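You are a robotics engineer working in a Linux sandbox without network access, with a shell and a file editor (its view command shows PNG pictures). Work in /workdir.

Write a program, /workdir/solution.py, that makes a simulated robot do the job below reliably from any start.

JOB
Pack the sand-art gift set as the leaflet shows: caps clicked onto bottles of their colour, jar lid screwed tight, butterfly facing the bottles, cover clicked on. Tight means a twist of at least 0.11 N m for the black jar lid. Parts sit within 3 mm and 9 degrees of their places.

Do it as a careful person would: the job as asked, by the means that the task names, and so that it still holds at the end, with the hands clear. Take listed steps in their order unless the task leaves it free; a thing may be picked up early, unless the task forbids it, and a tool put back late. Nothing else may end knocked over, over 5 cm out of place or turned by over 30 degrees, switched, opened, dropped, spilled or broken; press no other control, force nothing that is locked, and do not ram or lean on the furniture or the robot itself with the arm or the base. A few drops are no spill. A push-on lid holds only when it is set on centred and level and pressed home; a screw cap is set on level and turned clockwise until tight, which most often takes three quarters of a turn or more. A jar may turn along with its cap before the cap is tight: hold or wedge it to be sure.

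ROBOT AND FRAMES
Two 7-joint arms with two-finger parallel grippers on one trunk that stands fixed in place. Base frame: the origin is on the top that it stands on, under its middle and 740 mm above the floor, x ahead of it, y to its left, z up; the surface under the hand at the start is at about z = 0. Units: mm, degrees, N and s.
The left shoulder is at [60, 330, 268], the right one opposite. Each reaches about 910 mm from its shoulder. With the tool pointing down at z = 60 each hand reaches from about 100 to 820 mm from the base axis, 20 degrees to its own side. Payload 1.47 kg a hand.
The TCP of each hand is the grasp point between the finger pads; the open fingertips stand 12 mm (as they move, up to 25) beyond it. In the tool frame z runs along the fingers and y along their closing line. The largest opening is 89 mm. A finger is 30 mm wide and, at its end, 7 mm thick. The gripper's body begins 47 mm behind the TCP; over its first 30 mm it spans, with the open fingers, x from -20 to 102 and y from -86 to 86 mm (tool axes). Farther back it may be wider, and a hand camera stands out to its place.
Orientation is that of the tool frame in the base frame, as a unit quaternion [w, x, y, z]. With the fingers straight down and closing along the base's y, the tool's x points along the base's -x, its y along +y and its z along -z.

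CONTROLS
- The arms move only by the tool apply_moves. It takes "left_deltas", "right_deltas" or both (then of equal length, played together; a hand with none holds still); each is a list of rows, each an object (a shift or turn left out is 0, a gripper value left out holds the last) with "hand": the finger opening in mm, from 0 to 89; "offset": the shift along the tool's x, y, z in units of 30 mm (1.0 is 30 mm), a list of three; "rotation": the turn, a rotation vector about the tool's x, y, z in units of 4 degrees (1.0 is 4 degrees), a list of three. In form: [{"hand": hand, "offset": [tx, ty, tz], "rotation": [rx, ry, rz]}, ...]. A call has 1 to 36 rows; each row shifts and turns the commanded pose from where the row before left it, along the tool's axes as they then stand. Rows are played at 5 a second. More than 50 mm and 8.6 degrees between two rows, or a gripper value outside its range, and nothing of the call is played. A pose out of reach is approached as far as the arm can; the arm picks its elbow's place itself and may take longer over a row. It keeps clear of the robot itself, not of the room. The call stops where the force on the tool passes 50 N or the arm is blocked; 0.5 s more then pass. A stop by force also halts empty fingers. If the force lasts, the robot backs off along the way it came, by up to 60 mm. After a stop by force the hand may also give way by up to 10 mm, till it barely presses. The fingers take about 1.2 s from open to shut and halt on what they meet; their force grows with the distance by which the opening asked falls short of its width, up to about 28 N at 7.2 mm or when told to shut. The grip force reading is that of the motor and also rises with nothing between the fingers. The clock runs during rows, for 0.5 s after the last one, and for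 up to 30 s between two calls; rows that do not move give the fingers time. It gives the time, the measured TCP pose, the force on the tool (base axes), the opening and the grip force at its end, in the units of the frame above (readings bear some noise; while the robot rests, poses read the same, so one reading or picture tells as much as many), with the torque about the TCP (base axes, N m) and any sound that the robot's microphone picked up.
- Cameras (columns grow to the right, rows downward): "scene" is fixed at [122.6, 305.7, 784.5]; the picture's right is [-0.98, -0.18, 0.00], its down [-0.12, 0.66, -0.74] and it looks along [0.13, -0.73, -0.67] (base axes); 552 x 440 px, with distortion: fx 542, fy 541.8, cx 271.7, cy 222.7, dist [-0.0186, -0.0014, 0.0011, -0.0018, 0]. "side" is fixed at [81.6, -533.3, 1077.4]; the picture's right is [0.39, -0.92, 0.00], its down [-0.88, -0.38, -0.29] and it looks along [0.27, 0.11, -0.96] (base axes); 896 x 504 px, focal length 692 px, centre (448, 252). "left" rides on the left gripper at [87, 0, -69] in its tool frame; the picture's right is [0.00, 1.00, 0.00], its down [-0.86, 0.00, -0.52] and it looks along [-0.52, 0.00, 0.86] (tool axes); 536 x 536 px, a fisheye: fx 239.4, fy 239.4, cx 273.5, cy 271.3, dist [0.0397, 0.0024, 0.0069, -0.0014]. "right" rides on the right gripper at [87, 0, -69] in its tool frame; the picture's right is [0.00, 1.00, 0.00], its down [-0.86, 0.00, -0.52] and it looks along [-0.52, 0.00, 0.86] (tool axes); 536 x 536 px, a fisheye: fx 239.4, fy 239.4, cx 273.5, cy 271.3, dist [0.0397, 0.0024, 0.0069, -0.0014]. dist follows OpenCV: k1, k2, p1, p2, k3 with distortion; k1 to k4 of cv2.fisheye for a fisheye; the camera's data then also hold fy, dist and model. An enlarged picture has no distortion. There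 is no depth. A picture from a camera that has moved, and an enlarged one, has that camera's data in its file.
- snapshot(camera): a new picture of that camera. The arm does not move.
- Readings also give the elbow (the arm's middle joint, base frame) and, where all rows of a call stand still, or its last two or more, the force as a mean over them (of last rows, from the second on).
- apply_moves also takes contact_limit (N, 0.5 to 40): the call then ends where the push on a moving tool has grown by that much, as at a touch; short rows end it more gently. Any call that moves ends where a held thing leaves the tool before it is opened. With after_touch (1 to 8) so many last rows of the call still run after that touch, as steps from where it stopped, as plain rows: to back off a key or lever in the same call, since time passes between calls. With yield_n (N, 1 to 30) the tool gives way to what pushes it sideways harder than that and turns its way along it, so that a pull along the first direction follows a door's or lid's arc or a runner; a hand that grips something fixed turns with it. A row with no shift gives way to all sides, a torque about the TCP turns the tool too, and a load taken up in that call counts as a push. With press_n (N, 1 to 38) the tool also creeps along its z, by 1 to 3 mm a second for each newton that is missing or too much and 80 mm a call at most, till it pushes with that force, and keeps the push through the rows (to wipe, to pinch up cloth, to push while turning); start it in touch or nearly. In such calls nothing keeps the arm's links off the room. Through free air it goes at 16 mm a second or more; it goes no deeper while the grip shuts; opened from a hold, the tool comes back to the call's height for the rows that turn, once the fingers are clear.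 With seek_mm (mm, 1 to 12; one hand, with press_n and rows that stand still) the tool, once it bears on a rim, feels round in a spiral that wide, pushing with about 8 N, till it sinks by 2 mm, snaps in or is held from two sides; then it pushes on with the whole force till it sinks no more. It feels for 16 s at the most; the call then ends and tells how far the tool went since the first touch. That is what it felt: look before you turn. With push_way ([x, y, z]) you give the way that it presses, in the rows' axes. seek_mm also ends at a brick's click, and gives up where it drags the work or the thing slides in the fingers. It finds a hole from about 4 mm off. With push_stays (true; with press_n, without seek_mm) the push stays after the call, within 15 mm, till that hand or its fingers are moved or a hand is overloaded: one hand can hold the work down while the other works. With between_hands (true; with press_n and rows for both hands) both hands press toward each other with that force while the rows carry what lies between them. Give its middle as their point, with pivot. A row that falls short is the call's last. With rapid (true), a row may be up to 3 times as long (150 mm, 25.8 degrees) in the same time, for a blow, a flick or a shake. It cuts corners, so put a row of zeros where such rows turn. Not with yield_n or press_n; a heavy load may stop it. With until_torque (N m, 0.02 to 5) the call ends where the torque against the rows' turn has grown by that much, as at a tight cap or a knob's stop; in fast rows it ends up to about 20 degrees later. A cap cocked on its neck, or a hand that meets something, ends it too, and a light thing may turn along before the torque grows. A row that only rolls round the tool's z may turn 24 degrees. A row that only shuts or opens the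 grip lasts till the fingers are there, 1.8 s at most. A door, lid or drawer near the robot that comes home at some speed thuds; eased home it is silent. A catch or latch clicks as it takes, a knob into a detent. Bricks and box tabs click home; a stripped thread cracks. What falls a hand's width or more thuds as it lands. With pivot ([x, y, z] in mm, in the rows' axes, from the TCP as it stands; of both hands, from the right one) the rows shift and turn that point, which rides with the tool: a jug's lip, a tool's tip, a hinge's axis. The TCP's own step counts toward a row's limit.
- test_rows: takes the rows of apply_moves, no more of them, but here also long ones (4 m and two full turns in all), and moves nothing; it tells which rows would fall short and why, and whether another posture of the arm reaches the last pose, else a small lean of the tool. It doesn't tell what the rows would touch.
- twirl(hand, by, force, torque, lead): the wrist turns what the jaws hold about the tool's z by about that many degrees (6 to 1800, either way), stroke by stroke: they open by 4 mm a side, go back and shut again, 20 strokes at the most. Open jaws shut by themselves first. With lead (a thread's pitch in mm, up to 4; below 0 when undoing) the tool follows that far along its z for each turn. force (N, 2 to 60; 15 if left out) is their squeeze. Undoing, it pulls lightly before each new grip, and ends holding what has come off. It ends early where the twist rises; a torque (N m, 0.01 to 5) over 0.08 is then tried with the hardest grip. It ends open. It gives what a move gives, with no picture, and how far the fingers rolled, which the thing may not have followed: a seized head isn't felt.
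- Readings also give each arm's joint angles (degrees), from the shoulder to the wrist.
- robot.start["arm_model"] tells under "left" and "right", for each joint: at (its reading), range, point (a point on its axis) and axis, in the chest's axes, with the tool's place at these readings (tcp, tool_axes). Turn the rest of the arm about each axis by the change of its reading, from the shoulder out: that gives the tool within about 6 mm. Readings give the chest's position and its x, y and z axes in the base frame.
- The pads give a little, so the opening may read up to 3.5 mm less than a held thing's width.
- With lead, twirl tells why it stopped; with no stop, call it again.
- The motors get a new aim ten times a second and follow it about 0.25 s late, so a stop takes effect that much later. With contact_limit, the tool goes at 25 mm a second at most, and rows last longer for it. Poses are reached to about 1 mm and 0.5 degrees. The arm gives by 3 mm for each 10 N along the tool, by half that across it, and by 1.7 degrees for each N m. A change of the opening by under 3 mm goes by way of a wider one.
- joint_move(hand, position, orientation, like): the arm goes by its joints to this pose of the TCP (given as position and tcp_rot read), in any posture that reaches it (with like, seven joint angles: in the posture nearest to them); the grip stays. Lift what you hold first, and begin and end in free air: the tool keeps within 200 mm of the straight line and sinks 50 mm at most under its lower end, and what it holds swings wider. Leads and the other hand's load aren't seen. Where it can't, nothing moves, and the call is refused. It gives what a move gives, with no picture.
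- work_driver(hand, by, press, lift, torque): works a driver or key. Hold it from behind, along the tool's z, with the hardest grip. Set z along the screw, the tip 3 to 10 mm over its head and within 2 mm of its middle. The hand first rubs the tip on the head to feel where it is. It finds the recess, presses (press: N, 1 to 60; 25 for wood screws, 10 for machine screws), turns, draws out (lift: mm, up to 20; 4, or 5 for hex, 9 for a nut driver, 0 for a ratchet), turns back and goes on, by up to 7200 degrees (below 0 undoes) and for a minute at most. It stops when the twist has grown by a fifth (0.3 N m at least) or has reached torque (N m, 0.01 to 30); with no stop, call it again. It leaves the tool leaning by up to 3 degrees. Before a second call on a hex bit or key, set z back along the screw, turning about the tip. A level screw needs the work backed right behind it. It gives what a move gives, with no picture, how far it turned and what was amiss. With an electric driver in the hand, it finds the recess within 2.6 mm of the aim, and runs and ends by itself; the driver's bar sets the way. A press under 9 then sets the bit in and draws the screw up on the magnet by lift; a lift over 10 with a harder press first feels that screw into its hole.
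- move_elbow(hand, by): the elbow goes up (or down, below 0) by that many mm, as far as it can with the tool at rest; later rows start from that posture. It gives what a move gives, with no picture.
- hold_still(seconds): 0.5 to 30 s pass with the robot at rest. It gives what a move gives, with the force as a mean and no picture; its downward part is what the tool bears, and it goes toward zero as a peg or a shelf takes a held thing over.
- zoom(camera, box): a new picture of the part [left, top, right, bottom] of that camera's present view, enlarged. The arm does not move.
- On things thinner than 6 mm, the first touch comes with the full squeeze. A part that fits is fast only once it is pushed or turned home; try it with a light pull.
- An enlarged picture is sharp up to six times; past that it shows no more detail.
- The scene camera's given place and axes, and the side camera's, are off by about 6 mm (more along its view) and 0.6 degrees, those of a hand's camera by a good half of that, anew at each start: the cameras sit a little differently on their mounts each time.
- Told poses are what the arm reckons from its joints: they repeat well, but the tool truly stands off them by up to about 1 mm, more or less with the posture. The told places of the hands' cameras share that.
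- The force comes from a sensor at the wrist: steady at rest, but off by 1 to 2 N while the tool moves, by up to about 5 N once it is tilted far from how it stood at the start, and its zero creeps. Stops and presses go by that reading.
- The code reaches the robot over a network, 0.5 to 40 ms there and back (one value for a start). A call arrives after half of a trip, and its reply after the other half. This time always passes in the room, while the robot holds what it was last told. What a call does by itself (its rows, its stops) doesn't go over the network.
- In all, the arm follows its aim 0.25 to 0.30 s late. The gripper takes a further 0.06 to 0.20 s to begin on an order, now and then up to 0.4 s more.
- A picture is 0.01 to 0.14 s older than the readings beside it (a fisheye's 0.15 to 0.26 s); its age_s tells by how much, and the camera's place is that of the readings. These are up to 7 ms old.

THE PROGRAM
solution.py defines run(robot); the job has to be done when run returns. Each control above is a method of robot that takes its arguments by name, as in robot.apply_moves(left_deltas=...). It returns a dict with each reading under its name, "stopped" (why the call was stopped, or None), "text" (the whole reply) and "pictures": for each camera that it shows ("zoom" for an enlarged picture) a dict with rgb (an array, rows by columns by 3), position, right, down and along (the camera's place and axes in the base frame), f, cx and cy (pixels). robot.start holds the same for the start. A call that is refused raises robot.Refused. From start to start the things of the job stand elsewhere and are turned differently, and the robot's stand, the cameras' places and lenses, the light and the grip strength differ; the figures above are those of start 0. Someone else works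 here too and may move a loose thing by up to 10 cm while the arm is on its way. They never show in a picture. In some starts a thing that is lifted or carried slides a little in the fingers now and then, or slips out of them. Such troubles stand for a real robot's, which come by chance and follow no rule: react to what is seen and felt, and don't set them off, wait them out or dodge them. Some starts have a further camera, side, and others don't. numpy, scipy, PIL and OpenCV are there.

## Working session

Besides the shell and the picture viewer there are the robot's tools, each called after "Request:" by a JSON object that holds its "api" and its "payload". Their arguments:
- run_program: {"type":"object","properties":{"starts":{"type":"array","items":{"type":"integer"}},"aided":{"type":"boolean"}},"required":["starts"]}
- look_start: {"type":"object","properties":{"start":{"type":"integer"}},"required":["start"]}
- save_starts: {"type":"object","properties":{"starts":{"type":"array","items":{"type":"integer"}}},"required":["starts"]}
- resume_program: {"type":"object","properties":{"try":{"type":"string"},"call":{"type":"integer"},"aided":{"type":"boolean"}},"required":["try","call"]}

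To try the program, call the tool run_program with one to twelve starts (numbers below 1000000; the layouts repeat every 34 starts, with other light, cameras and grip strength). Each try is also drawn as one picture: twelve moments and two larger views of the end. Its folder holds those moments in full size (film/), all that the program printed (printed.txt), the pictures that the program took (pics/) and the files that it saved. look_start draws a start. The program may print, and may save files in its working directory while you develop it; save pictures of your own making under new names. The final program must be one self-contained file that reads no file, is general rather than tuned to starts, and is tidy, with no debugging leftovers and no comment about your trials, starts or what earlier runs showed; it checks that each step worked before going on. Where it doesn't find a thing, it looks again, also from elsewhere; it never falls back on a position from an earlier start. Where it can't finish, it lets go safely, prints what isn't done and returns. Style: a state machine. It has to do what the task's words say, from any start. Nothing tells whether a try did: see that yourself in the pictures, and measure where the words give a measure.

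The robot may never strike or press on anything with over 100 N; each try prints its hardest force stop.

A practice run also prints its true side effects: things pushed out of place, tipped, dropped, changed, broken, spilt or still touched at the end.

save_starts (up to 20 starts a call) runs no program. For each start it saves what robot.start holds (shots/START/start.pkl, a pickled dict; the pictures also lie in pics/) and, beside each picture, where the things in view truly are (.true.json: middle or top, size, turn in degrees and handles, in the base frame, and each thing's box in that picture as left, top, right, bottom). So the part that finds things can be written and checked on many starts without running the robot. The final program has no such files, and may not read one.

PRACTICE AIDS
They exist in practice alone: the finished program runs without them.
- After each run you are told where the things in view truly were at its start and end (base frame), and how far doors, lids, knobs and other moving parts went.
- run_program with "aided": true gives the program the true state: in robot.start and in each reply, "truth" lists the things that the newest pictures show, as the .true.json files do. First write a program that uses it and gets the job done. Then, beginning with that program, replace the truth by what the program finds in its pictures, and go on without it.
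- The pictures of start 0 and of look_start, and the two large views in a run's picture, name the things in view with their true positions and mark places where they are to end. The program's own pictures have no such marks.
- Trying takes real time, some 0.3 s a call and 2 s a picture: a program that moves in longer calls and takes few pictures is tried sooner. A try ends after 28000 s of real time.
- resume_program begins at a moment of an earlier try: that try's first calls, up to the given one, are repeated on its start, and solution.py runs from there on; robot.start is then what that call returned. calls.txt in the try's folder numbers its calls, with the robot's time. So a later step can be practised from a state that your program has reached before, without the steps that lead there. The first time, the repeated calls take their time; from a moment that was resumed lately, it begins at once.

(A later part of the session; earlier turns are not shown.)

```bash
cd /workdir && ls runs | tail -5; ls runs/029* ; ls dev; cat src/40_views.py src/45_shapes.py src/48_fitting.py
```

```text
029_start109
029_start112
029_start114
029_start115
029_start129
runs/029_start102:
calls.txt
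film
film.png
log.txt
pics
printed.txt
saved.pkl
solution.py

runs/029_start105:
calls.txt
film
film.png
log.txt
pics
printed.txt
saved.pkl
solution.py

runs/029_start106:
calls.txt
film
film.png
log.txt
pics
printed.txt
saved.pkl
solution.py

runs/029_start109:
calls.txt
film
film.png
log.txt
pics
printed.txt
saved.pkl
solution.py

runs/029_start112:
calls.txt
film
film.png
log.txt
pics
printed.txt
saved.pkl
solution.py

runs/029_start114:
calls.txt
film
film.png
log.txt
pics
printed.txt
saved.pkl
solution.py

runs/029_start115:
calls.txt
film
film.png
log.txt
pics
printed.txt
saved.pkl
solution.py

runs/029_start129:
calls.txt
film
film.png
log.txt
pics
printed.txt
saved.pkl
solution.py
__pycache__
base.py
brief.sh
build.py
c1.py
c2.py
c3.py
c4.py
c5.py
carve.py
carve2.py
common.py
d1.py
d2.py
d3.py
e1.py
e10.py
e11.py
e12.py
e13.py
e2.py
e3.py
e4.py
e5.py
e6.py
e7.py
e8.py
e9.py
fake.py
kin0.py
lib.py
log.py
m1.py
m10.py
m11.py
m12.py
m13.py
m14.py
m15.py
m16.py
m17.py
m18.py
m2.py
m3.py
m4.py
m5.py
m6.py
m7.py
m8.py
m9.py
montage.py
p1.py
p2.py
p3.py
p4.py
pics.py
s1.py
show.py
sol.py
tilted.pkl
tools.py
truth.py
v1.py
v2.py
v3.py
vox.pkl
# ---------------------------------------------------------------- pictures

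IMAGE_CIRCLE = 270


def camera_on(tool, mount_error):
    return tool @ CAMERA_MOUNT @ Pose(mount_error[:3], turn(mount_error[3:]))


def in_sight(eye, points, solids):
    clear = np.ones(np.shape(points)[:-1], bool)
    for solid in solids:
        clear &= ~solid.hides(eye, points)
    return clear


class View:
    """A picture from a hand's camera. Its place follows from the tool's and the mounting error."""

    def __init__(self, picture, position, width, mount_error):
        self.rgb = picture["rgb"].astype(np.float32)
        axes = np.column_stack([picture["right"], picture["down"], picture["along"]])
        self.tool = Pose(position, Rotation.from_matrix(axes).as_matrix() @ CAMERA_MOUNT.R.T)
        self.pose = camera_on(self.tool, mount_error)
        self.hand = hand_solids(self.tool, width)
        self.focal = np.array([picture["f"], picture.get("fy", picture["f"])])
        self.centre = np.array([picture["cx"], picture["cy"]])
        self.bend = picture["dist"] if picture.get("model") == "fisheye" else None

    def frames(self, pixels):
        inside = np.all((pixels > 4) & (pixels < len(self.rgb) - 4), -1)
        return inside if self.bend is None else inside & (np.linalg.norm(pixels - self.centre, axis=-1) < IMAGE_CIRCLE)

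    def sees(self, points, solids=()):
        """Which points lie in the picture, hidden neither by the hand nor by the solids."""
        return self.frames(self.project(points)) & in_sight(self.pose.p, points, [*self.hand, *solids])

    def stretch(self, angle):
        return 1 + sum(k * angle ** (2 * i + 2) for i, k in enumerate(self.bend))

    def project(self, points):
        q = self.pose.local(points)
        if self.bend is None:
            return q[..., :2] / np.maximum(q[..., 2:], 1e-3) * self.focal + self.centre
        off_axis = np.maximum(np.hypot(q[..., :1], q[..., 1:2]), 1e-9)
        angle = np.arctan2(off_axis, q[..., 2:])
        return q[..., :2] / off_axis * angle * self.stretch(angle) * self.focal + self.centre

    def rays(self, pixels):
        flat = (np.asarray(pixels, float) - self.centre) / self.focal
        if self.bend is None:
            return unit(np.concatenate([flat, np.ones_like(flat[..., :1])], -1)) @ self.pose.R.T
        angle = bent = np.linalg.norm(flat, axis=-1, keepdims=True)
        for _ in range(6):
            angle = bent / self.stretch(angle)
        return np.concatenate([unit(flat) * np.sin(angle), np.cos(angle)], -1) @ self.pose.R.T

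    def on_level(self, pixels, z):
        rays = self.rays(pixels)
        return self.pose.p + rays * (z - self.pose.p[2]) / rays[..., 2:]

    def colours(self, pixels, image=None):
        """The picture's values at these pixels; zero outside it."""
        image = self.rgb if image is None else image
        flat = np.reshape(pixels, (-1, 2)).astype(np.float32)
        rows = np.vstack([flat, np.zeros((256 - len(flat) % 256, 2), np.float32)]).reshape(-1, 256, 2)
        values = cv2.remap(image, rows, None, cv2.INTER_LINEAR).reshape((-1,) + image.shape[2:])
        return values[:len(flat)].reshape(np.shape(pixels)[:-1] + image.shape[2:])
# ---------------------------------------------------------------- the shapes of the parts

Hold = namedtuple("Hold", "pose width cost")  # the part's pose in the tool frame, and the fingers' opening
Skin = namedtuple("Skin", "points normals paints")  # the normals' lengths are areas


class Turned:
    """A part that is round about its z axis.

    Each ring is (z, radius, paint up to the next ring). The fingers take it within a band (z, z,
    width), best the first. It can rest at the tilts in rests, and it rights itself when it is let go
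    leaning by up to lean degrees. It is brought home with the tool up to steepest degrees off its axis.
    """

    yaws = [0]

    def __init__(self, rings, bands, rests, grooves=(), lean=0, steepest=60):
        self.z, self.r = (np.array([ring[k] for ring in rings], float) for k in (0, 1))
        self.paints = [ring[2] for ring in rings[:-1]]
        self.normals = unit(np.column_stack([np.diff(self.z), -np.diff(self.r)]))
        self.bands, self.rests, self.grooves, self.lean, self.steepest = bands, rests, grooves, lean, steepest
        self.height, self.radius = self.z[-1], self.r.max()
        self.middle = np.array([0, 0, self.height / 2])
        self.size = np.hypot(self.radius, self.height / 2)
        around = heading(np.arange(0, 360, 22.5))
        self.outline = (self.r[:, None, None] * around + self.z[:, None, None] * UP).reshape(-1, 3)
        self.balls = np.array([(0, 0, z, self.radius)
                               for z in np.linspace(self.radius / 2, self.height - self.radius / 2, 5)])

    def radius_at(self, z):
        return np.interp(z, self.z + np.arange(len(self.z)) * 1e-6, self.r, -1, -1)

    def solids(self, pose):
        """Cylinders that cover it; nothing may pass under the overhang of an upright part."""
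        rises = np.nonzero(np.diff(self.z) > 0)[0]
        radii = np.maximum(self.r[rises], self.r[rises + 1])
        if pose.tilt < 10:
            radii = np.maximum.accumulate(radii[::-1])[::-1]
        return [Solid.cylinder(pose, r, self.z[rises[radii == r][0]], self.z[rises[radii == r][-1] + 1])
                for r in np.unique(radii)]

    @cached_property
    def holds(self):
        """The ways to hold it: by its side at any pitch, or by its two ends."""
        found = [hold._replace(cost=hold.cost + 30 * k)
                 for k, band in enumerate(self.bands) for hold in self.side_holds(*band)]
        if 90 in self.rests:
            for side, across, depth in product((-1, 1), range(-12, 13, 3), (3, 5, 8)):
                R = np.column_stack([side * Y, side * UP, X])
                place = self.middle + R @ (across, 0, depth - fingertip(self.height))
                found.append(Hold(Pose(place, R).inverse(), self.height, 40 + abs(across) - depth))
        return found

    def side_holds(self, low, high, width):
        zs, tip = np.arange(low + 0.25, high, 0.5), fingertip(width)
        wanted, step = min(high - low - 1, 20), 1.5 if high - low < 20 else 3
        for pitch, across in product(range(-170, 181, 10), np.arange(-15, 15.1, 3)):
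            R = tool_axes(0, pitch)
            for along in np.arange(low - 21, high + 21, step):
                pose = Pose(np.array([across, 0, along]) - R[:, 2] * (tip - 6), R).inverse()
                x, _, z = pose.at(zs[:, None] * UP).T
                inset = np.minimum(15 - np.abs(x), tip - z)
                held = (inset > 2) & (z > tip - 38)
                if held.sum() < 8:
                    continue
                sideways, wide, deep = pose.at(self.outline).T
                in_palm = (abs(sideways) < 24) & (deep < tip - 42)
                in_fingers = (abs(sideways) < 16) & (abs(wide) > width / 2 + 1.5) & (deep < tip + 1)
                if not np.any(in_palm | in_fingers):
                    yield Hold(pose, width, 40 * max(1 - held.sum() / 2 / wanted, 0) + 4 * max(7 - inset[held].max(), 0)
                               + 0.4 * abs(x[held].mean()) + 0.2 * abs(zs[held].mean() - self.height / 2))

    def twins(self, pose, step=15):
        """The poses that look the same as this one, the first with its y level."""
        R = spin(2, np.degrees(np.arctan2(pose.axis[1], pose.axis[0]))) @ spin(1, pose.tilt)
        return [Pose(pose.p, R @ own) for own in spin(2, np.arange(0, 360, step))]

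    def can_seat(self, hold):
        """Whether it can be brought home in this hold: by its first band, and leaning little enough."""
        return hold.width == self.bands[0][2] and angle_between(hold.pose.axis, -UP) < self.steepest + 1

    @cached_property
    def skin(self):
        spacing, found = np.sqrt(self.radius * (self.radius + self.height)) / 6, []
        for i, (outward, upward) in enumerate(self.normals):
            length = np.hypot(self.z[i + 1] - self.z[i], self.r[i + 1] - self.r[i])
            rows = int(np.ceil(length / spacing))
            for k in range(rows):
                z, r = (a[i] + (a[i + 1] - a[i]) * (k + 0.5) / rows for a in (self.z, self.r))
                count = max(int(2 * np.pi * r / spacing), 3)
                area = length / rows * 2 * np.pi * r / count
                found += [(r * out + z * UP, (outward * out + upward * UP) * area, self.paints[i])
                          for out in heading((np.arange(count) + k / 2) * 360 / count)]
        return Skin(*map(np.array, zip(*found)))

    def edges(self, eye):
        """Points and directions of the edges that show from the eye, all in the part's frame."""
        away, bearing = np.hypot(*eye[:2]), np.degrees(np.arctan2(eye[1], eye[0]))
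        found = [circle((0, 0, z), r) for z, r in self.grooves if (eye[2] - z) * (z - self.height / 2) > 0]
        for i, (outward, upward) in enumerate(self.normals):
            lean = self.r[i] * outward - upward * (eye[2] - self.z[i])
            if abs(lean) < outward * away and self.z[i + 1] - self.z[i] > 2:
                for side in (-1, 1):
                    out = heading(bearing + side * np.degrees(np.arccos(lean / outward / away)))
                    found.append(segment(*(self.r[j] * out + self.z[j] * UP for j in (i, i + 1))))
            if i:
                ring, along = circle((0, 0, self.z[i]), self.r[i])
                sight = unit(eye - ring)
                facing = [n[0] * np.sum(unit(ring * [1, 1, 0]) * sight, 1) + n[1] * sight[:, 2] > 0
                          for n in self.normals[i - 1:i + 1]]
                marked = self.paints[i] != self.paints[i - 1] or self.normals[i] @ self.normals[i - 1] < 0.4
                shows = facing[0] | facing[1] if marked else facing[0] ^ facing[1]
                found.append((ring[shows], along[shows]))
        points, directions = map(np.vstack, zip(*found))
        path = points[:, None] + unit(eye - points)[:, None] * np.arange(1.5, 60, 2)[:, None]
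        shows = np.all(np.hypot(path[..., 0], path[..., 1]) > self.radius_at(path[..., 2]) - 0.3, 1)
        return points[shows], directions[shows]


class Slab:
    """A part that is known by a painted box, which the fingers take across its x from above.

    The box stands on a clear body, if there is one. Its +x face is painted back.
    """

    lean, steepest = 0, 20

    def __init__(self, size, rests, back="own", body=(0, 0, 0), chamfer=0.0):
        self.half, self.rests, self.back, self.chamfer = np.array(size) / 2, rests, back, chamfer
        self.height, self.size = body[2] + size[2], np.linalg.norm(self.half)
        self.middle = np.array([0, 0, self.height - self.half[2]])
        self.yaws = range(0, 360, 15)
        self.boxes = [(self.middle - self.half, self.middle + self.half)]
        if body[2]:
            self.boxes.append((np.array(body) * [-0.5, -0.5, 0], np.array(body) * [0.5, 0.5, 1]))
        self.outline = np.array([corner for box in self.boxes for corner in product(*zip(*box))])
        low, high = self.boxes[-1]
        steps = [np.linspace(a + 6, b - 6, int((b - a) / 22) + 1) for a, b in zip(low, high)]
        self.balls = np.array([(*p, 9) for p in product(*steps) if np.any((p < low + 7) | (p > high - 7))])

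    def solids(self, pose):
        return [Solid(pose, *box) for box in self.boxes]

    @cached_property
    def holds(self):
        width, found = 2 * self.half[0], []
        depth = min(2 * self.half[2] - 3, 26)
        for yaw, pitch in product((90, 270), range(-40, 41, 10)):
            R = tool_axes(yaw, pitch)
            tips = (self.height - depth + 15 * abs(R[2, 0])) * UP
            found.append(Hold(Pose(tips - R[:, 2] * fingertip(width), R).inverse(), width, 0.5 * abs(pitch)))
        return found

    def twins(self, pose, step=180):
        return [pose] + [Pose(pose.p, pose.R @ spin(2, 180))] * (self.back == "own")

    def can_seat(self, hold):
        return angle_between(hold.pose.axis, -UP) < self.steepest + 1

    @cached_property
    def skin(self):
        found = []
        for k, side in product(range(3), (-1, 1)):
            counts = np.where(np.arange(3) == k, 1, np.ceil(self.half * 12 / self.size).clip(3)).astype(int)
            normal = side * np.eye(3)[k]
            area = 4 * self.half.prod() / self.half[k] / counts.prod()
            found += [(self.middle + self.half * (normal + (2 * np.array(cell) + 1) / counts - 1), normal * area,
                       self.back if normal[0] > 0 else "own") for cell in np.ndindex(*counts)]
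        return Skin(*map(np.array, zip(*found)))

    def edges(self, eye):
        found, half = [], self.half - self.chamfer
        for signs in product((-1, 0, 1), repeat=3):
            along, middle = 1 - np.abs(signs), self.middle + half * signs
            if along.sum() == 1 and np.any((eye - middle) * signs > 0):
                found.append(segment(middle - half * along, middle + half * along))
        return tuple(map(np.vstack, zip(*found)))


def circle(centre, radius):
    angles = np.linspace(0, 360, int(radius * 4) + 4, endpoint=False)
    return np.array(centre) + radius * heading(angles), heading(angles + 90)


def segment(a, b):
    points = np.linspace(a, b, int(np.linalg.norm(b - a) / 1.5) + 2)[1:-1]
    return points, np.tile(unit(b - a), (len(points), 1))


BOTTLE = Turned([(0, 0, "own"), (0, 12.5, "own"), (1.5, 14, "own"), (37, 14, "white"), (40, 14, "white"),
                 (44, 11.3, "white"), (44, 7.4, "white"), (51.5, 7.4, "white"), (53, 6.2, "foil"), (53, 0, "")],
                bands=[(2, 40, 28)], rests=(0, 90), lean=8)
CAP = Turned([(0, 0, "own"), (0, 11, "own"), (13, 11, "own"), (15.5, 4, "own"), (25, 2.2, "own"), (25, 0, "")],
             bands=[(0, 13, 22), (16, 25, 6.5)], rests=(0, 90, 127), grooves=[(0, 7.8)], lean=25, steepest=20)
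JAR = Turned([(0, 0, "own"), (0, 17.3, "own"), (1.5, 19, "own"), (34, 19, "own"), (34, 15.8, "foil"),
              (42, 15.5, "foil"), (42, 0, "")], bands=[(2, 34, 38)], rests=(0, 90, 180), lean=15)
LID = Turned([(0, 0, "own"), (0, 20.2, "own"), (11.3, 20.2, "own"), (12, 19.5, "own"), (12, 0, "")],
             bands=[(0, 11.5, 40.4)], rests=(0, 90, 180), grooves=[(0, 16.5)], lean=30, steepest=20)
FUNNEL = Turned([(0, 0, "own"), (0, 6.3, "own"), (14, 6.3, "own"), (14, 10.5, "own"),
                 (35, 20, "own"), (44, 20, "own"), (44, 0, "")],
                bands=[(35, 44, 40)], rests=(0, 68, 180), grooves=[(44, 18)])
TUBE = Turned([(0, 0, "own"), (0, 8, "own"), (1, 9, "own"), (60, 9, "white"), (68, 9, "white"),
               (68, 0, "")], bands=[(2, 68, 18)], rests=(0, 90))
BRUSH = Turned([(0, 0, "own"), (0, 6.4, "own"), (41, 6.4, "foil"), (52, 6.6, "bristles"), (64, 8, "bristles"),
                (70, 4.5, "bristles"), (70, 0, "")], bands=[(46, 70, 16)], rests=(0, 91))
CARD = Slab((12, 118, 77), rests=(0, 90), back="foil")
COVER = Slab((16, 60, 18), rests=(0,), body=(148, 208, 85), chamfer=0.5)
# ---------------------------------------------------------------- fitting shapes to pictures


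def edge_strengths(view, pixels, across):
    """How sharply the colour changes at even steps across each edge point."""
    colours = view.colours(pixels[:, None] + across[:, None] * EDGE_STEPS[:, None])
    level = colours.mean(-1, keepdims=True)
    shade = np.concatenate([level, 2 * (colours - level)], -1) / (level.mean(1, keepdims=True) + 40)
    strength = np.linalg.norm(ndimage.gaussian_filter1d(shade, 1.5, axis=1, order=1), axis=-1)
    return np.maximum(strength - 0.7 * ndimage.uniform_filter1d(strength, 13, axis=1), 0)


EDGE_STEPS = np.linspace(-1, 1, 61)


def fit_edges(views, shape, place, spread, reach=6.0, rounds=4, solids=()):
    """Finds the numbers x for which the shape, at place(x, view), lies on the edges in the views.

    Each number is thought to be zero within its spread. Also gives the share of edges that were found.
    """
    spread = np.array(spread, float)
    x, share = np.zeros(len(spread)), 0.0
    for span in np.geomspace(reach, 1.8, rounds):
        slopes, strengths = [], []
        for view in views:
            pose = place(x, view)
            points, directions = shape.edges(pose.local(view.pose.p))
            shown = view.sees(pose.at(points), solids)
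            points, directions = points[shown], directions[shown]
            if len(points) < 10:
                continue
            pixels = view.project(pose.at(points))
            normals = unit(view.project(pose.at(points + 0.1 * directions)) - pixels)[:, ::-1] * [1, -1]
            scale = view.focal[0] / np.linalg.norm(pose.at(points) - view.pose.p, axis=1, keepdims=True)
            moved = [view.project(place(x + 0.01 * step, view).at(points)) for step in np.eye(len(x))]
            slopes.append(np.sum((moved - pixels) * normals, -1).T / scale / 0.01)
            strengths.append(edge_strengths(view, pixels, normals * scale * span))
        if not slopes:
            return x, 0.0
        slopes, strengths, offsets = np.vstack(slopes), np.vstack(strengths), EDGE_STEPS * span
        strengths = (strengths / (strengths + 0.02)) ** 2
        change = np.zeros(len(x))
        for blur in np.geomspace(span / 2.5, span / 8, 14):
            near = strengths * np.exp(-0.5 * ((offsets - (slopes @ change)[:, None]) / blur) ** 2)
            mass = near.sum(1)
            weights, aims = mass / (mass + 0.15), near @ offsets / (mass + 1e-9)
            prior = np.diag((2 * blur / spread) ** 2)
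            change = np.linalg.solve(slopes.T * weights @ slopes + prior, slopes.T @ (weights * aims) - prior @ x)
        x, share = x + change, np.mean(np.minimum(near.max(1) / 0.15, 1))
    return x, share
```

```bash
cd /workdir && cat src/50_room.py src/52_finding.py src/60_planner.py
```

```text
# ---------------------------------------------------------------- the work place, in the tray's frame

COLOURS = ["red", "yellow", "green", "blue", "pink"]
MAT_TOP, TRAY_TOP, WELL_FLOOR = 12.2, 34.0, 18.0
MAT = ((-209, -321, 0), (98, 361, MAT_TOP))
WELLS = {colour: (20, 76 - 38 * i, 14.7) for i, colour in enumerate(COLOURS)}
WELLS.update(jar=(-40, 70, 19.7), funnel=(-40, 10, 7.1), tube=(-40, -38, 9.7), brush=(-40, -78, 7.1))
DOTS = [(-3, WELLS[colour][1], 5) for colour in COLOURS]
SLOT = ((49, -60), (63, 60))
RINGS = [(-145, -12.5, 13.5), (-145, 62.5, 17), (-145, 137.5, 15)]


class Room:
    """What stands fixed round the tray. The tray's frame lies under its middle, level with the table."""

    def __init__(self, tray):
        self.tray = tray
        self.table = Solid(tray, (-900, -1500, -300), (900, 1500, 0))
        self.mat = Solid(tray, *MAT)
        self.insert = Solid(tray, (-70, -100, 0), (70, 100, TRAY_TOP))
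        self.brackets = Solid(tray, (-84, -114, 0), (84, 114, 24))
        self.rings = [Solid.cylinder(tray + tray.R @ (x, y, 0), r, 0, MAT_TOP + 17) for x, y, r in RINGS]
        self.holder = Solid(tray, (-159, 216, 0), (-131, 299, MAT_TOP + 20))
        self.leaflet = Solid(tray @ Pose((113, 0, 0), spin(1, 30)), (0, -196, 0), (70, 227, 320))
        self.bins = [Solid(tray, (-215, 388, 0), (-15, 700, 40)), Solid(tray, (-15, 455, 0), (200, 700, 40))]
        self.walls = [Solid(tray, (-900, -900, -300), (900, -337, 2000)),
                      Solid(tray, (330, -900, -300), (900, 1500, 2000))]
        self.stand = [Solid(Pose((0, 0, 0)), (-120, -50, 0), (80, 50, 190)),
                      Solid(Pose((0, 0, 0)), (-160, -35, 0), (0, 35, 950))]
        self.work_area = Solid(tray, (-330, -340, 0), (200, 400, 120))
        self.grounds = [self.table, self.mat]
        self.supports = [*self.grounds, self.insert]
        self.furniture = [self.insert, self.brackets, *self.rings, self.holder, self.leaflet,
                          *self.bins, *self.walls, *self.stand]
        self.painted = ([("sticks", solid) for solid in (*self.rings, self.holder)]
                        + [(None, solid) for solid in (self.leaflet, *self.bins, *self.stand)])

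    def floor(self, points):
        """The height of the table, the mat or the tray under the points."""
        p = self.tray.local(points)[..., :2]
        on_mat, on_tray = np.all((p > MAT[0][:2]) & (p < MAT[1][:2]), -1), np.all(np.abs(p) < (70, 100), -1)
        return self.tray.p[2] + np.where(on_tray, TRAY_TOP, MAT_TOP * on_mat)


class TrayTop:
    """The holes and dots in the tray's top."""

    def edges(self, eye):
        circles = [circle((x, y, TRAY_TOP), r) for x, y, r in [*WELLS.values(), *DOTS]]
        return [np.vstack(part) for part in zip(*circles)]

    def picture(self, points):
        x, y = points[..., 0], points[..., 1]
        bright = (np.abs(x) < 70) & (np.abs(y) < 100)
        bright &= ~np.all((points[..., :2] > SLOT[0]) & (points[..., :2] < SLOT[1]), -1)
        for well in WELLS.values():
            bright &= np.hypot(x - well[0], y - well[1]) > well[2]
        return cv2.GaussianBlur(bright.astype(np.float32), (0, 0), 1)


def level_grid(low, high, z, step):
    xs, ys = (np.arange(low[k], high[k] + step / 2, step) for k in (0, 1))
    return np.stack(np.broadcast_arrays(xs[:, None], ys, z), -1)


def spot_tray(view):
    """How well the tray's top matches in this view, and where."""
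    grid, patch = level_grid((150, -700), (700, 200), TRAY_TOP, 2), level_grid((-76, -106), (76, 106), 0, 2)
    grey = np.log(view.colours(view.project(grid)).mean(-1) + 10)
    found = []
    for yaw in range(-12, 13, 4):
        match = cv2.matchTemplate(grey, TrayTop().picture(patch @ spin(2, yaw)), cv2.TM_CCOEFF_NORMED)
        i, j = np.unravel_index(np.argmax(match), match.shape)
        middle = grid[i + len(patch) // 2, j + patch.shape[1] // 2]
        found.append((match[i, j], Pose(middle * [1, 1, 0], spin(2, yaw))))
    return max(found, key=lambda pair: pair[0])


def calibrate(views, tray):
    """The camera's mounting error, the tray's place and the share of edges found, from views of the tray."""
    def shifted(x):
        return Pose(tray.p + x[6:9], spin(2, x[9]) @ tray.R)

    def place(x, view):
        return view.pose @ camera_on(view.tool, x[:6]).inverse() @ shifted(x)

    x, share = fit_edges(views, TrayTop(), place, [5, 5, 8, 0.6, 0.6, 0.6, 20, 20, 0.15, 4], reach=10, rounds=7)
    return x[:6], shifted(x), share
# ---------------------------------------------------------------- finding parts by their paint

Paint = namedtuple("Paint", "hue saturation brightness weight")  # four numbers each: no, yes, yes, no
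ANY, LIT = (-999, -998, 998, 999), (0.05, 0.25, 98, 99)
PAINTS = {
    "red": Paint((-8, -1, 11, 18), (0.15, 0.45, 2, 3), LIT, 1),
    "orange": Paint((10, 16, 28, 34), (0.55, 0.75, 2, 3), LIT, 1),
    "sticks": Paint((16, 26, 41, 50), (0.12, 0.28, 0.5, 0.65), (0.1, 0.3, 0.8, 1.2), 1),
    "gold": Paint((30, 38, 49, 56), (0.17, 0.45, 2, 3), LIT, 1),
    "yellow": Paint((35, 41, 51, 56), (0.25, 0.58, 2, 3), LIT, 1),
    "lime": Paint((50, 55, 65, 72), (0.2, 0.38, 2, 3), LIT, 1),
    "green": Paint((82, 104, 150, 165), (0.12, 0.31, 2, 3), LIT, 1),
    "teal": Paint((155, 167, 187, 198), (0.18, 0.45, 2, 3), LIT, 1),
    "blue": Paint((198, 210, 235, 248), (0.1, 0.34, 2, 3), LIT, 1),
    "purple": Paint((248, 260, 290, 300), (0.14, 0.32, 2, 3), LIT, 1),
    "pink": Paint((-56, -42, -7, 1), (0.1, 0.32, 2, 3), LIT, 1),
    "black": Paint(ANY, (-2, -1, 0.15, 0.4), (-2, -1, 0.42, 0.95), 1),
    "bristles": Paint((-15, 5, 35, 55), (0.05, 0.2, 0.45, 0.6), (-2, -1, 0.6, 0.95), 0.5),
    "white": Paint(ANY, (-2, -1, 0.05, 0.22), (0.35, 1.15, 98, 99), 0.3),
    "foil": Paint(ANY, (-2, -1, 0.2, 0.4), ANY, 0),
}
MAT_TINT = np.array([0.94, 1.0, 0.98])
Match = namedtuple("Match", "score share pose")  # the area that fits the paints, in all and as a share


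def white_point(views, room):
    """The colour that grey has in these views, judged by the mat."""
    grid = room.tray.at(level_grid(*np.array(MAT)[:, :2], MAT_TOP, 10)).reshape(-1, 3)
    seen = [view.colours(view.project(grid[view.sees(grid, room.furniture)])) for view in views]
    return (np.median(np.vstack(seen), 0) / MAT_TINT).astype(np.float32)


class Evidence:
    """What a view says for or against a paint at each pixel."""

    def __init__(self, view, white):
        self.view, self.maps, self.masks = view, {}, {}
        size = len(view.rgb)
        hsv = cv2.cvtColor(cv2.GaussianBlur(view.rgb, (0, 0), 0.7 if view.bend is not None else 2) / white,
                           cv2.COLOR_RGB2HSV)
        pixels = np.stack(np.meshgrid(*[np.arange(1.5, size, 4)] * 2), -1)
        self.far = view.pose.p + 3000 * view.rays(pixels)
        self.inside = view.frames(pixels)
        hsv[..., 0] -= 360 * (hsv[..., 0] > 303)
        hsv[..., 2] /= np.median(hsv[2::4, 2::4, 2][view.sees(self.far) | (pixels[..., 1] < 4)])
        self.hsv = hsv

    def votes(self, name):
        if name not in self.maps:
            paint = PAINTS[name]
            votes = np.min([np.interp(self.hsv[..., k], paint[k], (-1, 1, 1, -1)) for k in range(3)], 0)
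            self.maps[name] = np.minimum(votes, votes * paint.weight).astype(np.float32)
        return self.maps[name]

    def free_of(self, solids):
        """Where none of the solids shows."""
        for solid in solids:
            if solid not in self.masks:
                self.masks[solid] = ~solid.hides(self.view.pose.p, self.far)
        free = np.all([self.inside] + [self.masks[solid] for solid in solids], 0)
        return cv2.resize(free.astype(np.float32), self.hsv.shape[:2])

    def sheet(self, paints, known):
        """A layer of votes for each paint, and a last one for where no known thing shows.

        A known thing, given as (paint, solid), may hide a part, and may pass for one of a like paint.
        """
        known = [*known, *(("black", solid) for solid in self.view.hand)]
        free = self.free_of([solid for _, solid in known])
        layers = [self.votes(paint) * np.where(self.votes(paint) < 0, free, self.free_of(
            [solid for other, solid in known if looks_like(paint, other)])) for paint in paints]
        return np.dstack(layers + [free])


def looks_like(paint, other):
    """Whether a thing in the other paint, or in many (None), can be taken for this paint."""
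    if other is None or PAINTS[paint].hue == ANY:
        return True
    a, b = PAINTS[paint].hue, PAINTS[other].hue
    return b != ANY and a[1] < b[3] and b[0] < a[2]


class Finder:
    """Looks for one part in some views."""

    def __init__(self, part, evidence, known, room):
        self.shape, self.room = part.shape, room
        skin = self.shape.skin
        paints, self.layers = np.unique(skin.paints, return_inverse=True)
        self.own = list(paints).index("own")
        paints = [part.paint if paint == "own" else paint for paint in paints]
        self.gains = np.array([PAINTS[paint].weight for paint in paints])[self.layers]
        self.areas = np.linalg.norm(skin.normals, axis=1)
        self.sheets = [(e.view, e.sheet(paints, known)) for e in evidence]

    def weigh(self, middles, R):
        """For each pose: the area that fits less that which doesn't, and the most that this could be."""
        skin, turned = self.shape.skin, R.transpose(0, 2, 1)
        points, normals = middles[:, None] + (skin.points - self.shape.middle) @ turned, skin.normals @ turned
        score, most = np.zeros((2, len(middles)))
        normals = normals * (self.room.insert.distance(points) > 0)[..., None]
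        for view, sheet in self.sheets:
            nearness = min(1, 300 / np.linalg.norm(middles[0] - view.pose.p)) ** 3
            if nearness > 0.15:
                facing = np.sum(normals * unit(view.pose.p - points), -1)
                area = nearness * np.maximum(facing - 0.2 * self.areas, 0)
                values = view.colours(view.project(points), sheet)
                votes = values[:, np.arange(len(self.layers)), self.layers]
                score += np.sum(area * votes, 1)
                most += np.sum(area * np.maximum(values[..., -1] * self.gains, votes), 1)
        return score, most

    def match(self, pose):
        score, most = self.weigh(pose.at(self.shape.middle)[None], pose.R[None])
        return Match(score[0], score[0] / (most[0] + 30), pose)

    def spots(self, grid, count):
        """The places in the grid above which most of the part's own paint shows."""
        grid = grid + (self.room.floor(grid) + max(self.shape.middle[2] - 12, 10))[..., None] * UP
        amount = 0
        for view, sheet in self.sheets:
            patches = cv2.GaussianBlur(np.maximum(sheet[..., self.own], 0), (0, 0), view.focal[0] / 70)
            amount += view.colours(view.project(grid), patches) * (np.linalg.norm(grid - view.pose.p, axis=-1) < 480)
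        peaks = (amount == ndimage.maximum_filter(amount, 9)) & (amount > max(0.1, 0.15 * amount.max()))
        return grid[peaks][np.argsort(-amount[peaks])[:count]]

    def guesses(self, spot):
        """The best resting pose near the spot for each tilt that the part can have."""
        found = []
        for tilt in self.shape.rests + (30,) * (self.shape.lean > 20):
            yaws = range(0, 360, 30) if tilt % 180 else self.shape.yaws
            shifts = level_grid((-2, -2), (2, 2), 0, 1 if len(yaws) > 1 else 0.4).reshape(-1, 3)
            shifts *= min(self.shape.size / 4, 8)
            R = np.repeat(spin(2, yaws) @ spin(1, tilt), len(shifts), 0)
            middles = spot + np.tile(shifts, (len(yaws), 1))
            middles[:, 2] = self.room.floor(middles) - np.min((self.shape.outline - self.shape.middle) @ R[0, 2])
            scores = self.weigh(middles, R)[0]
            found.append((scores.max(), middles[scores.argmax()], R[scores.argmax()], tilt % 180 == 0))
        return found

    def improve(self, middle, R, level):
        """Climbs from a guess to the best match near it. A level guess stays level and on the ground."""
        rng, x = np.random.default_rng(0), np.zeros(6)
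        spread = np.array([4, 4, 0, 0, 0, 8.0] if level else [4, 4, 3, 10, 10, 10.0])
        for _ in range(8):
            tries = x + rng.normal(size=(30 if level else 70, 6)) * spread
            middles, turns = middle + tries[:, :3], turn(tries[:, 3:]) @ R
            scores, most = self.weigh(middles, turns)
            outlines = middles[:, None] + (self.shape.outline - self.shape.middle) @ turns.transpose(0, 2, 1)
            gaps = clearance(outlines, np.zeros(1), self.room.supports)
            best = tries[np.argsort(0.02 * most * np.minimum(np.abs(gaps), 6) - scores)[:len(tries) // 6]]
            x, spread = best.mean(0), 0.3 * spread + 0.7 * np.sqrt(np.mean((best - x) ** 2, 0))
        return self.match(Pose(middle + x[:3], turn(x[3:]) @ R) @ Pose(-self.shape.middle))

    def search(self, grid, places, tilts):
        """Matches above a level grid: at so many places, with so many tilts each. The best comes first."""
        guesses = [guess for spot in self.spots(grid, places)
                   for guess in sorted(self.guesses(spot), key=lambda guess: -guess[0])[:tilts]]
        least = -0.5 * abs(max([guess[0] for guess in guesses], default=0)) - 200
        matches = [self.improve(*guess[1:]) for guess in guesses if guess[0] > least]
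        return sorted((match for match in matches if match.score > 0), key=lambda match: -match.score)


def share_out(offers):
    """Of (part, match) offers, those that explain most while no part has two places and no place two parts."""
    middles = np.array([match.pose.at(part.shape.middle) for part, match in offers])
    near = np.array([clearance(middles[:, None], np.zeros(1), part.shape.solids(match.pose)) < 5
                     for part, match in offers])
    rivals = np.triu(near | near.T | [[a is b for a, _ in offers] for b, _ in offers], 1)
    pairs = np.eye(len(offers))[np.argwhere(rivals)].sum(1)
    chosen = milp([-match.score * match.share ** 0.5 for _, match in offers], integrality=1, bounds=(0, 1),
                  constraints=(pairs, 0, 1)).x
    return dict(offer for offer, taken in zip(offers, chosen) if taken > 0.5)


def nudged(shape, pose, x):
    """The pose shifted by x[:3] and turned about the shape's middle by x[3:]."""
    return Pose(pose.at(shape.middle) + x[:3], turn(x[3:]) @ pose.R) @ Pose(-shape.middle)


def fit_pose(views, shape, pose, spread, solids=(), reach=5.0):
    """The pose nearby in which the shape lies on the edges in the views, and the share of edges found."""
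    x, share = fit_edges(views, shape, lambda x, _: nudged(shape, pose, x), spread, reach, solids=solids)
    return nudged(shape, pose, x), share


ANY_WAY, ON_LEVEL = (4, 4, 4, 10, 10, 10), (4, 4, 0.1, 0.01, 0.01, 10)  # how far a fit may shift and turn a part
SLIGHTLY, IN_SEAT = (1.5, 1.5, 0.1, 0.01, 0.01, 2), (0.5, 0.5, 3, 1, 1, 2)
# ---------------------------------------------------------------- choosing how to take and put a part

SPARE_OPENINGS, GROUND_GAP, SIDE_GAP, MOST_LEAN = (10.0, 5.0), 1.2, 2.0, 72
MOST_COST = 450
READY = np.array([0, -20, 0, 140, 0, 70, 0])
Station = namedtuple("Station", "part tool opening lift posture cost")  # the posture is that of the lifted tool
Move = namedtuple("Move", "hold take put cost seats", defaults=[False])


def load_balls(shape, in_hand):
    return np.column_stack([in_hand.at(shape.balls[:, :3]), shape.balls[:, 3]])


@lru_cache(maxsize=None)
def hand_sweep(width, opening):
    """Balls that cover the hand both at this opening and shut on a part of this width."""
    return np.unique(np.vstack([hand_balls(width), hand_balls(opening)]), axis=0)


class Site:
    """The poses in which a part may be taken or put, and what each would cost with a given hold.

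    Where the poses are not quite the part's own, the open fingers must also clear its true solids.
    """

    def __init__(self, side, shape, poses, grounds, solids, costs=0.0, spare=SPARE_OPENINGS[0], true_solids=()):
        self.side, self.shape, self.poses, self.grounds, self.solids = side, shape, poses, grounds, solids
        self.p, self.R = np.array([o.p for o in poses]), np.array([o.R for o in poses])
        self.costs, self.spare, self.true_solids, self.reach_costs = costs, spare, true_solids, {}

    def rough_costs(self, holds):
        """For each hold and pose, what the tool's lean costs; infinite where a fingertip would be in the table."""
        lean = np.degrees(np.arccos(np.clip(-np.array([hold.pose.R[2] for hold in holds]) @ self.R[:, 2].T, -1, 1)))
        corners = np.array([hold.pose.local([(x, y, fingertip(hold.width)) for x in (-15, 15)
                                             for y in (-hold.width / 2, hold.width / 2)]) for hold in holds])
        lowest = self.p[:, 2] + np.min(corners @ self.R[:, 2].T, 1)
        return np.where((lean < MOST_LEAN) & (lowest > GROUND_GAP), 0.3 * lean + 0.004 * lean ** 2 + self.costs, np.inf)

    def hand_costs(self, hold, rough):
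        """The cost of each pose for the hand alone; infinite where it has no room."""
        opening, costs = hold.width + self.spare, rough.copy()
        swept, opened = hand_sweep(hold.width, opening), hand_sweep(opening, opening)
        for balls, solids, least, wanted in ((swept, self.grounds, GROUND_GAP, 3.0), (swept, self.solids, SIDE_GAP, 8.0),
                                             (opened, self.true_solids, GROUND_GAP, 2.5)):
            left = np.isfinite(costs)
            if left.any() and solids:
                centres = self.p[left, None] + hold.pose.local(balls[:, :3]) @ self.R[left].transpose(0, 2, 1)
                gap = clearance(centres, balls[:, 3], solids, wanted)
                costs[left] += np.where(gap > least, 3 * (wanted - gap), np.inf)
        return costs

    def station(self, hold, i):
        """Where the arm stands to take or put the part in pose i."""
        tool, solids = self.poses[i] @ hold.pose.inverse(), self.grounds + self.solids
        loaded = Space(self.side, solids, hold.width + self.spare, load_balls(self.shape, hold.pose))
        bare = Space(self.side, solids + self.shape.solids(self.poses[i]), hold.width + self.spare)
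        lifts = np.arange(40.0, 165.0, 10.0)
        raised = [tool + lift * UP for lift in lifts]
        gaps = np.minimum(np.minimum(loaded.hand_gap(raised), bare.hand_gap(raised)), TRAVEL_MARGIN + 2)
        lift = lifts[np.argmax(gaps > gaps.max() - 1)]
        posture, cost = bare.best_posture(tool + lift * UP, READY, [tool + lift / 2 * UP, tool])
        return Station(self.poses[i], tool, hold.width + self.spare, lift, posture, cost)

    def best_station(self, hold):
        i = self.cheapest(hold, self.hand_costs(hold, self.rough_costs([hold])[0]), MOST_COST)[1]
        station = None if i is None else self.station(hold, i)
        return station if station and station.posture is not None else None

    def cheapest(self, hold, costs, bound):
        """The cost and the number of the best pose, the arm's posture counted in."""
        best = (bound, None)
        for i in np.argsort(costs)[:24]:
            if costs[i] + 8 >= best[0]:
                break
            key = (i, *np.round(hold.pose.R.ravel(), 2), *np.round(hold.pose.p / 20))
            if key not in self.reach_costs:
                self.reach_costs[key] = self.station(hold, i).cost
            best = min(best, (costs[i] + self.reach_costs[key], i), key=lambda pair: pair[0])
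        return best


def best_move(holds, source, target):
    """The best way to take a part at one site and put it at another; None if there is none."""
    takes, puts = source.rough_costs(holds), target.rough_costs(holds)
    bounds = np.array([hold.cost for hold in holds]) + takes.min(1) + puts.min(1)
    best = Move(None, None, None, MOST_COST)
    for k in np.argsort(bounds):
        hold = holds[k]
        if bounds[k] + 30 >= best.cost:
            break
        take = source.hand_costs(hold, takes[k])
        put = target.hand_costs(hold, puts[k]) if np.isfinite(take).any() else take
        if hold.cost + take.min() + put.min() + 30 >= best.cost:
            continue
        take_cost, i = source.cheapest(hold, take, best.cost - hold.cost - put.min() - 15)
        put_cost, j = (np.inf, None) if i is None else target.cheapest(hold, put, best.cost - hold.cost - take_cost)
        if j is not None:
            stations = source.station(hold, i), target.station(hold, j)
            if all(station.posture is not None for station in stations):
                best = Move(hold, *stations, hold.cost + take_cost + put_cost)
    return best if best.hold else None


def resting(shape, spot, R):
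    """The pose in which the shape, so turned, touches the ground with its middle over the spot."""
    return Pose(spot - (R @ shape.middle) * [1, 1, 0] - np.min(shape.outline @ R[2]) * UP, R)


def free_spots(room, solids, near, count=6):
    """Roomy places on the mat or the table, and a cost for each."""
    grid = room.tray.at(level_grid((-300, -270), (70, 340), 0, 15)).reshape(-1, 3)
    grid[:, 2] = room.floor(grid)
    level = np.ptp(room.floor(grid[:, None] + 34 * heading(np.arange(0, 360, 45))), axis=1) == 0
    room_left = clearance(grid[:, None] + 10 * UP, 0, solids, 75.0)
    from_arm = np.linalg.norm((grid - SHOULDERS["right"])[:, :2], axis=1)
    cost = 0.8 * (75 - room_left) + 0.4 * np.maximum(230 - from_arm, 0) + 0.02 * np.linalg.norm(grid - near, axis=1)
    cost[~level | (room_left < 38)] = np.inf
    spots = []
    while len(spots) < count and np.isfinite(cost).any():
        spots.append((grid[np.argmin(cost)], cost.min()))
        cost[np.linalg.norm(grid - spots[-1][0], axis=1) < 45] = np.inf
    return spots
```

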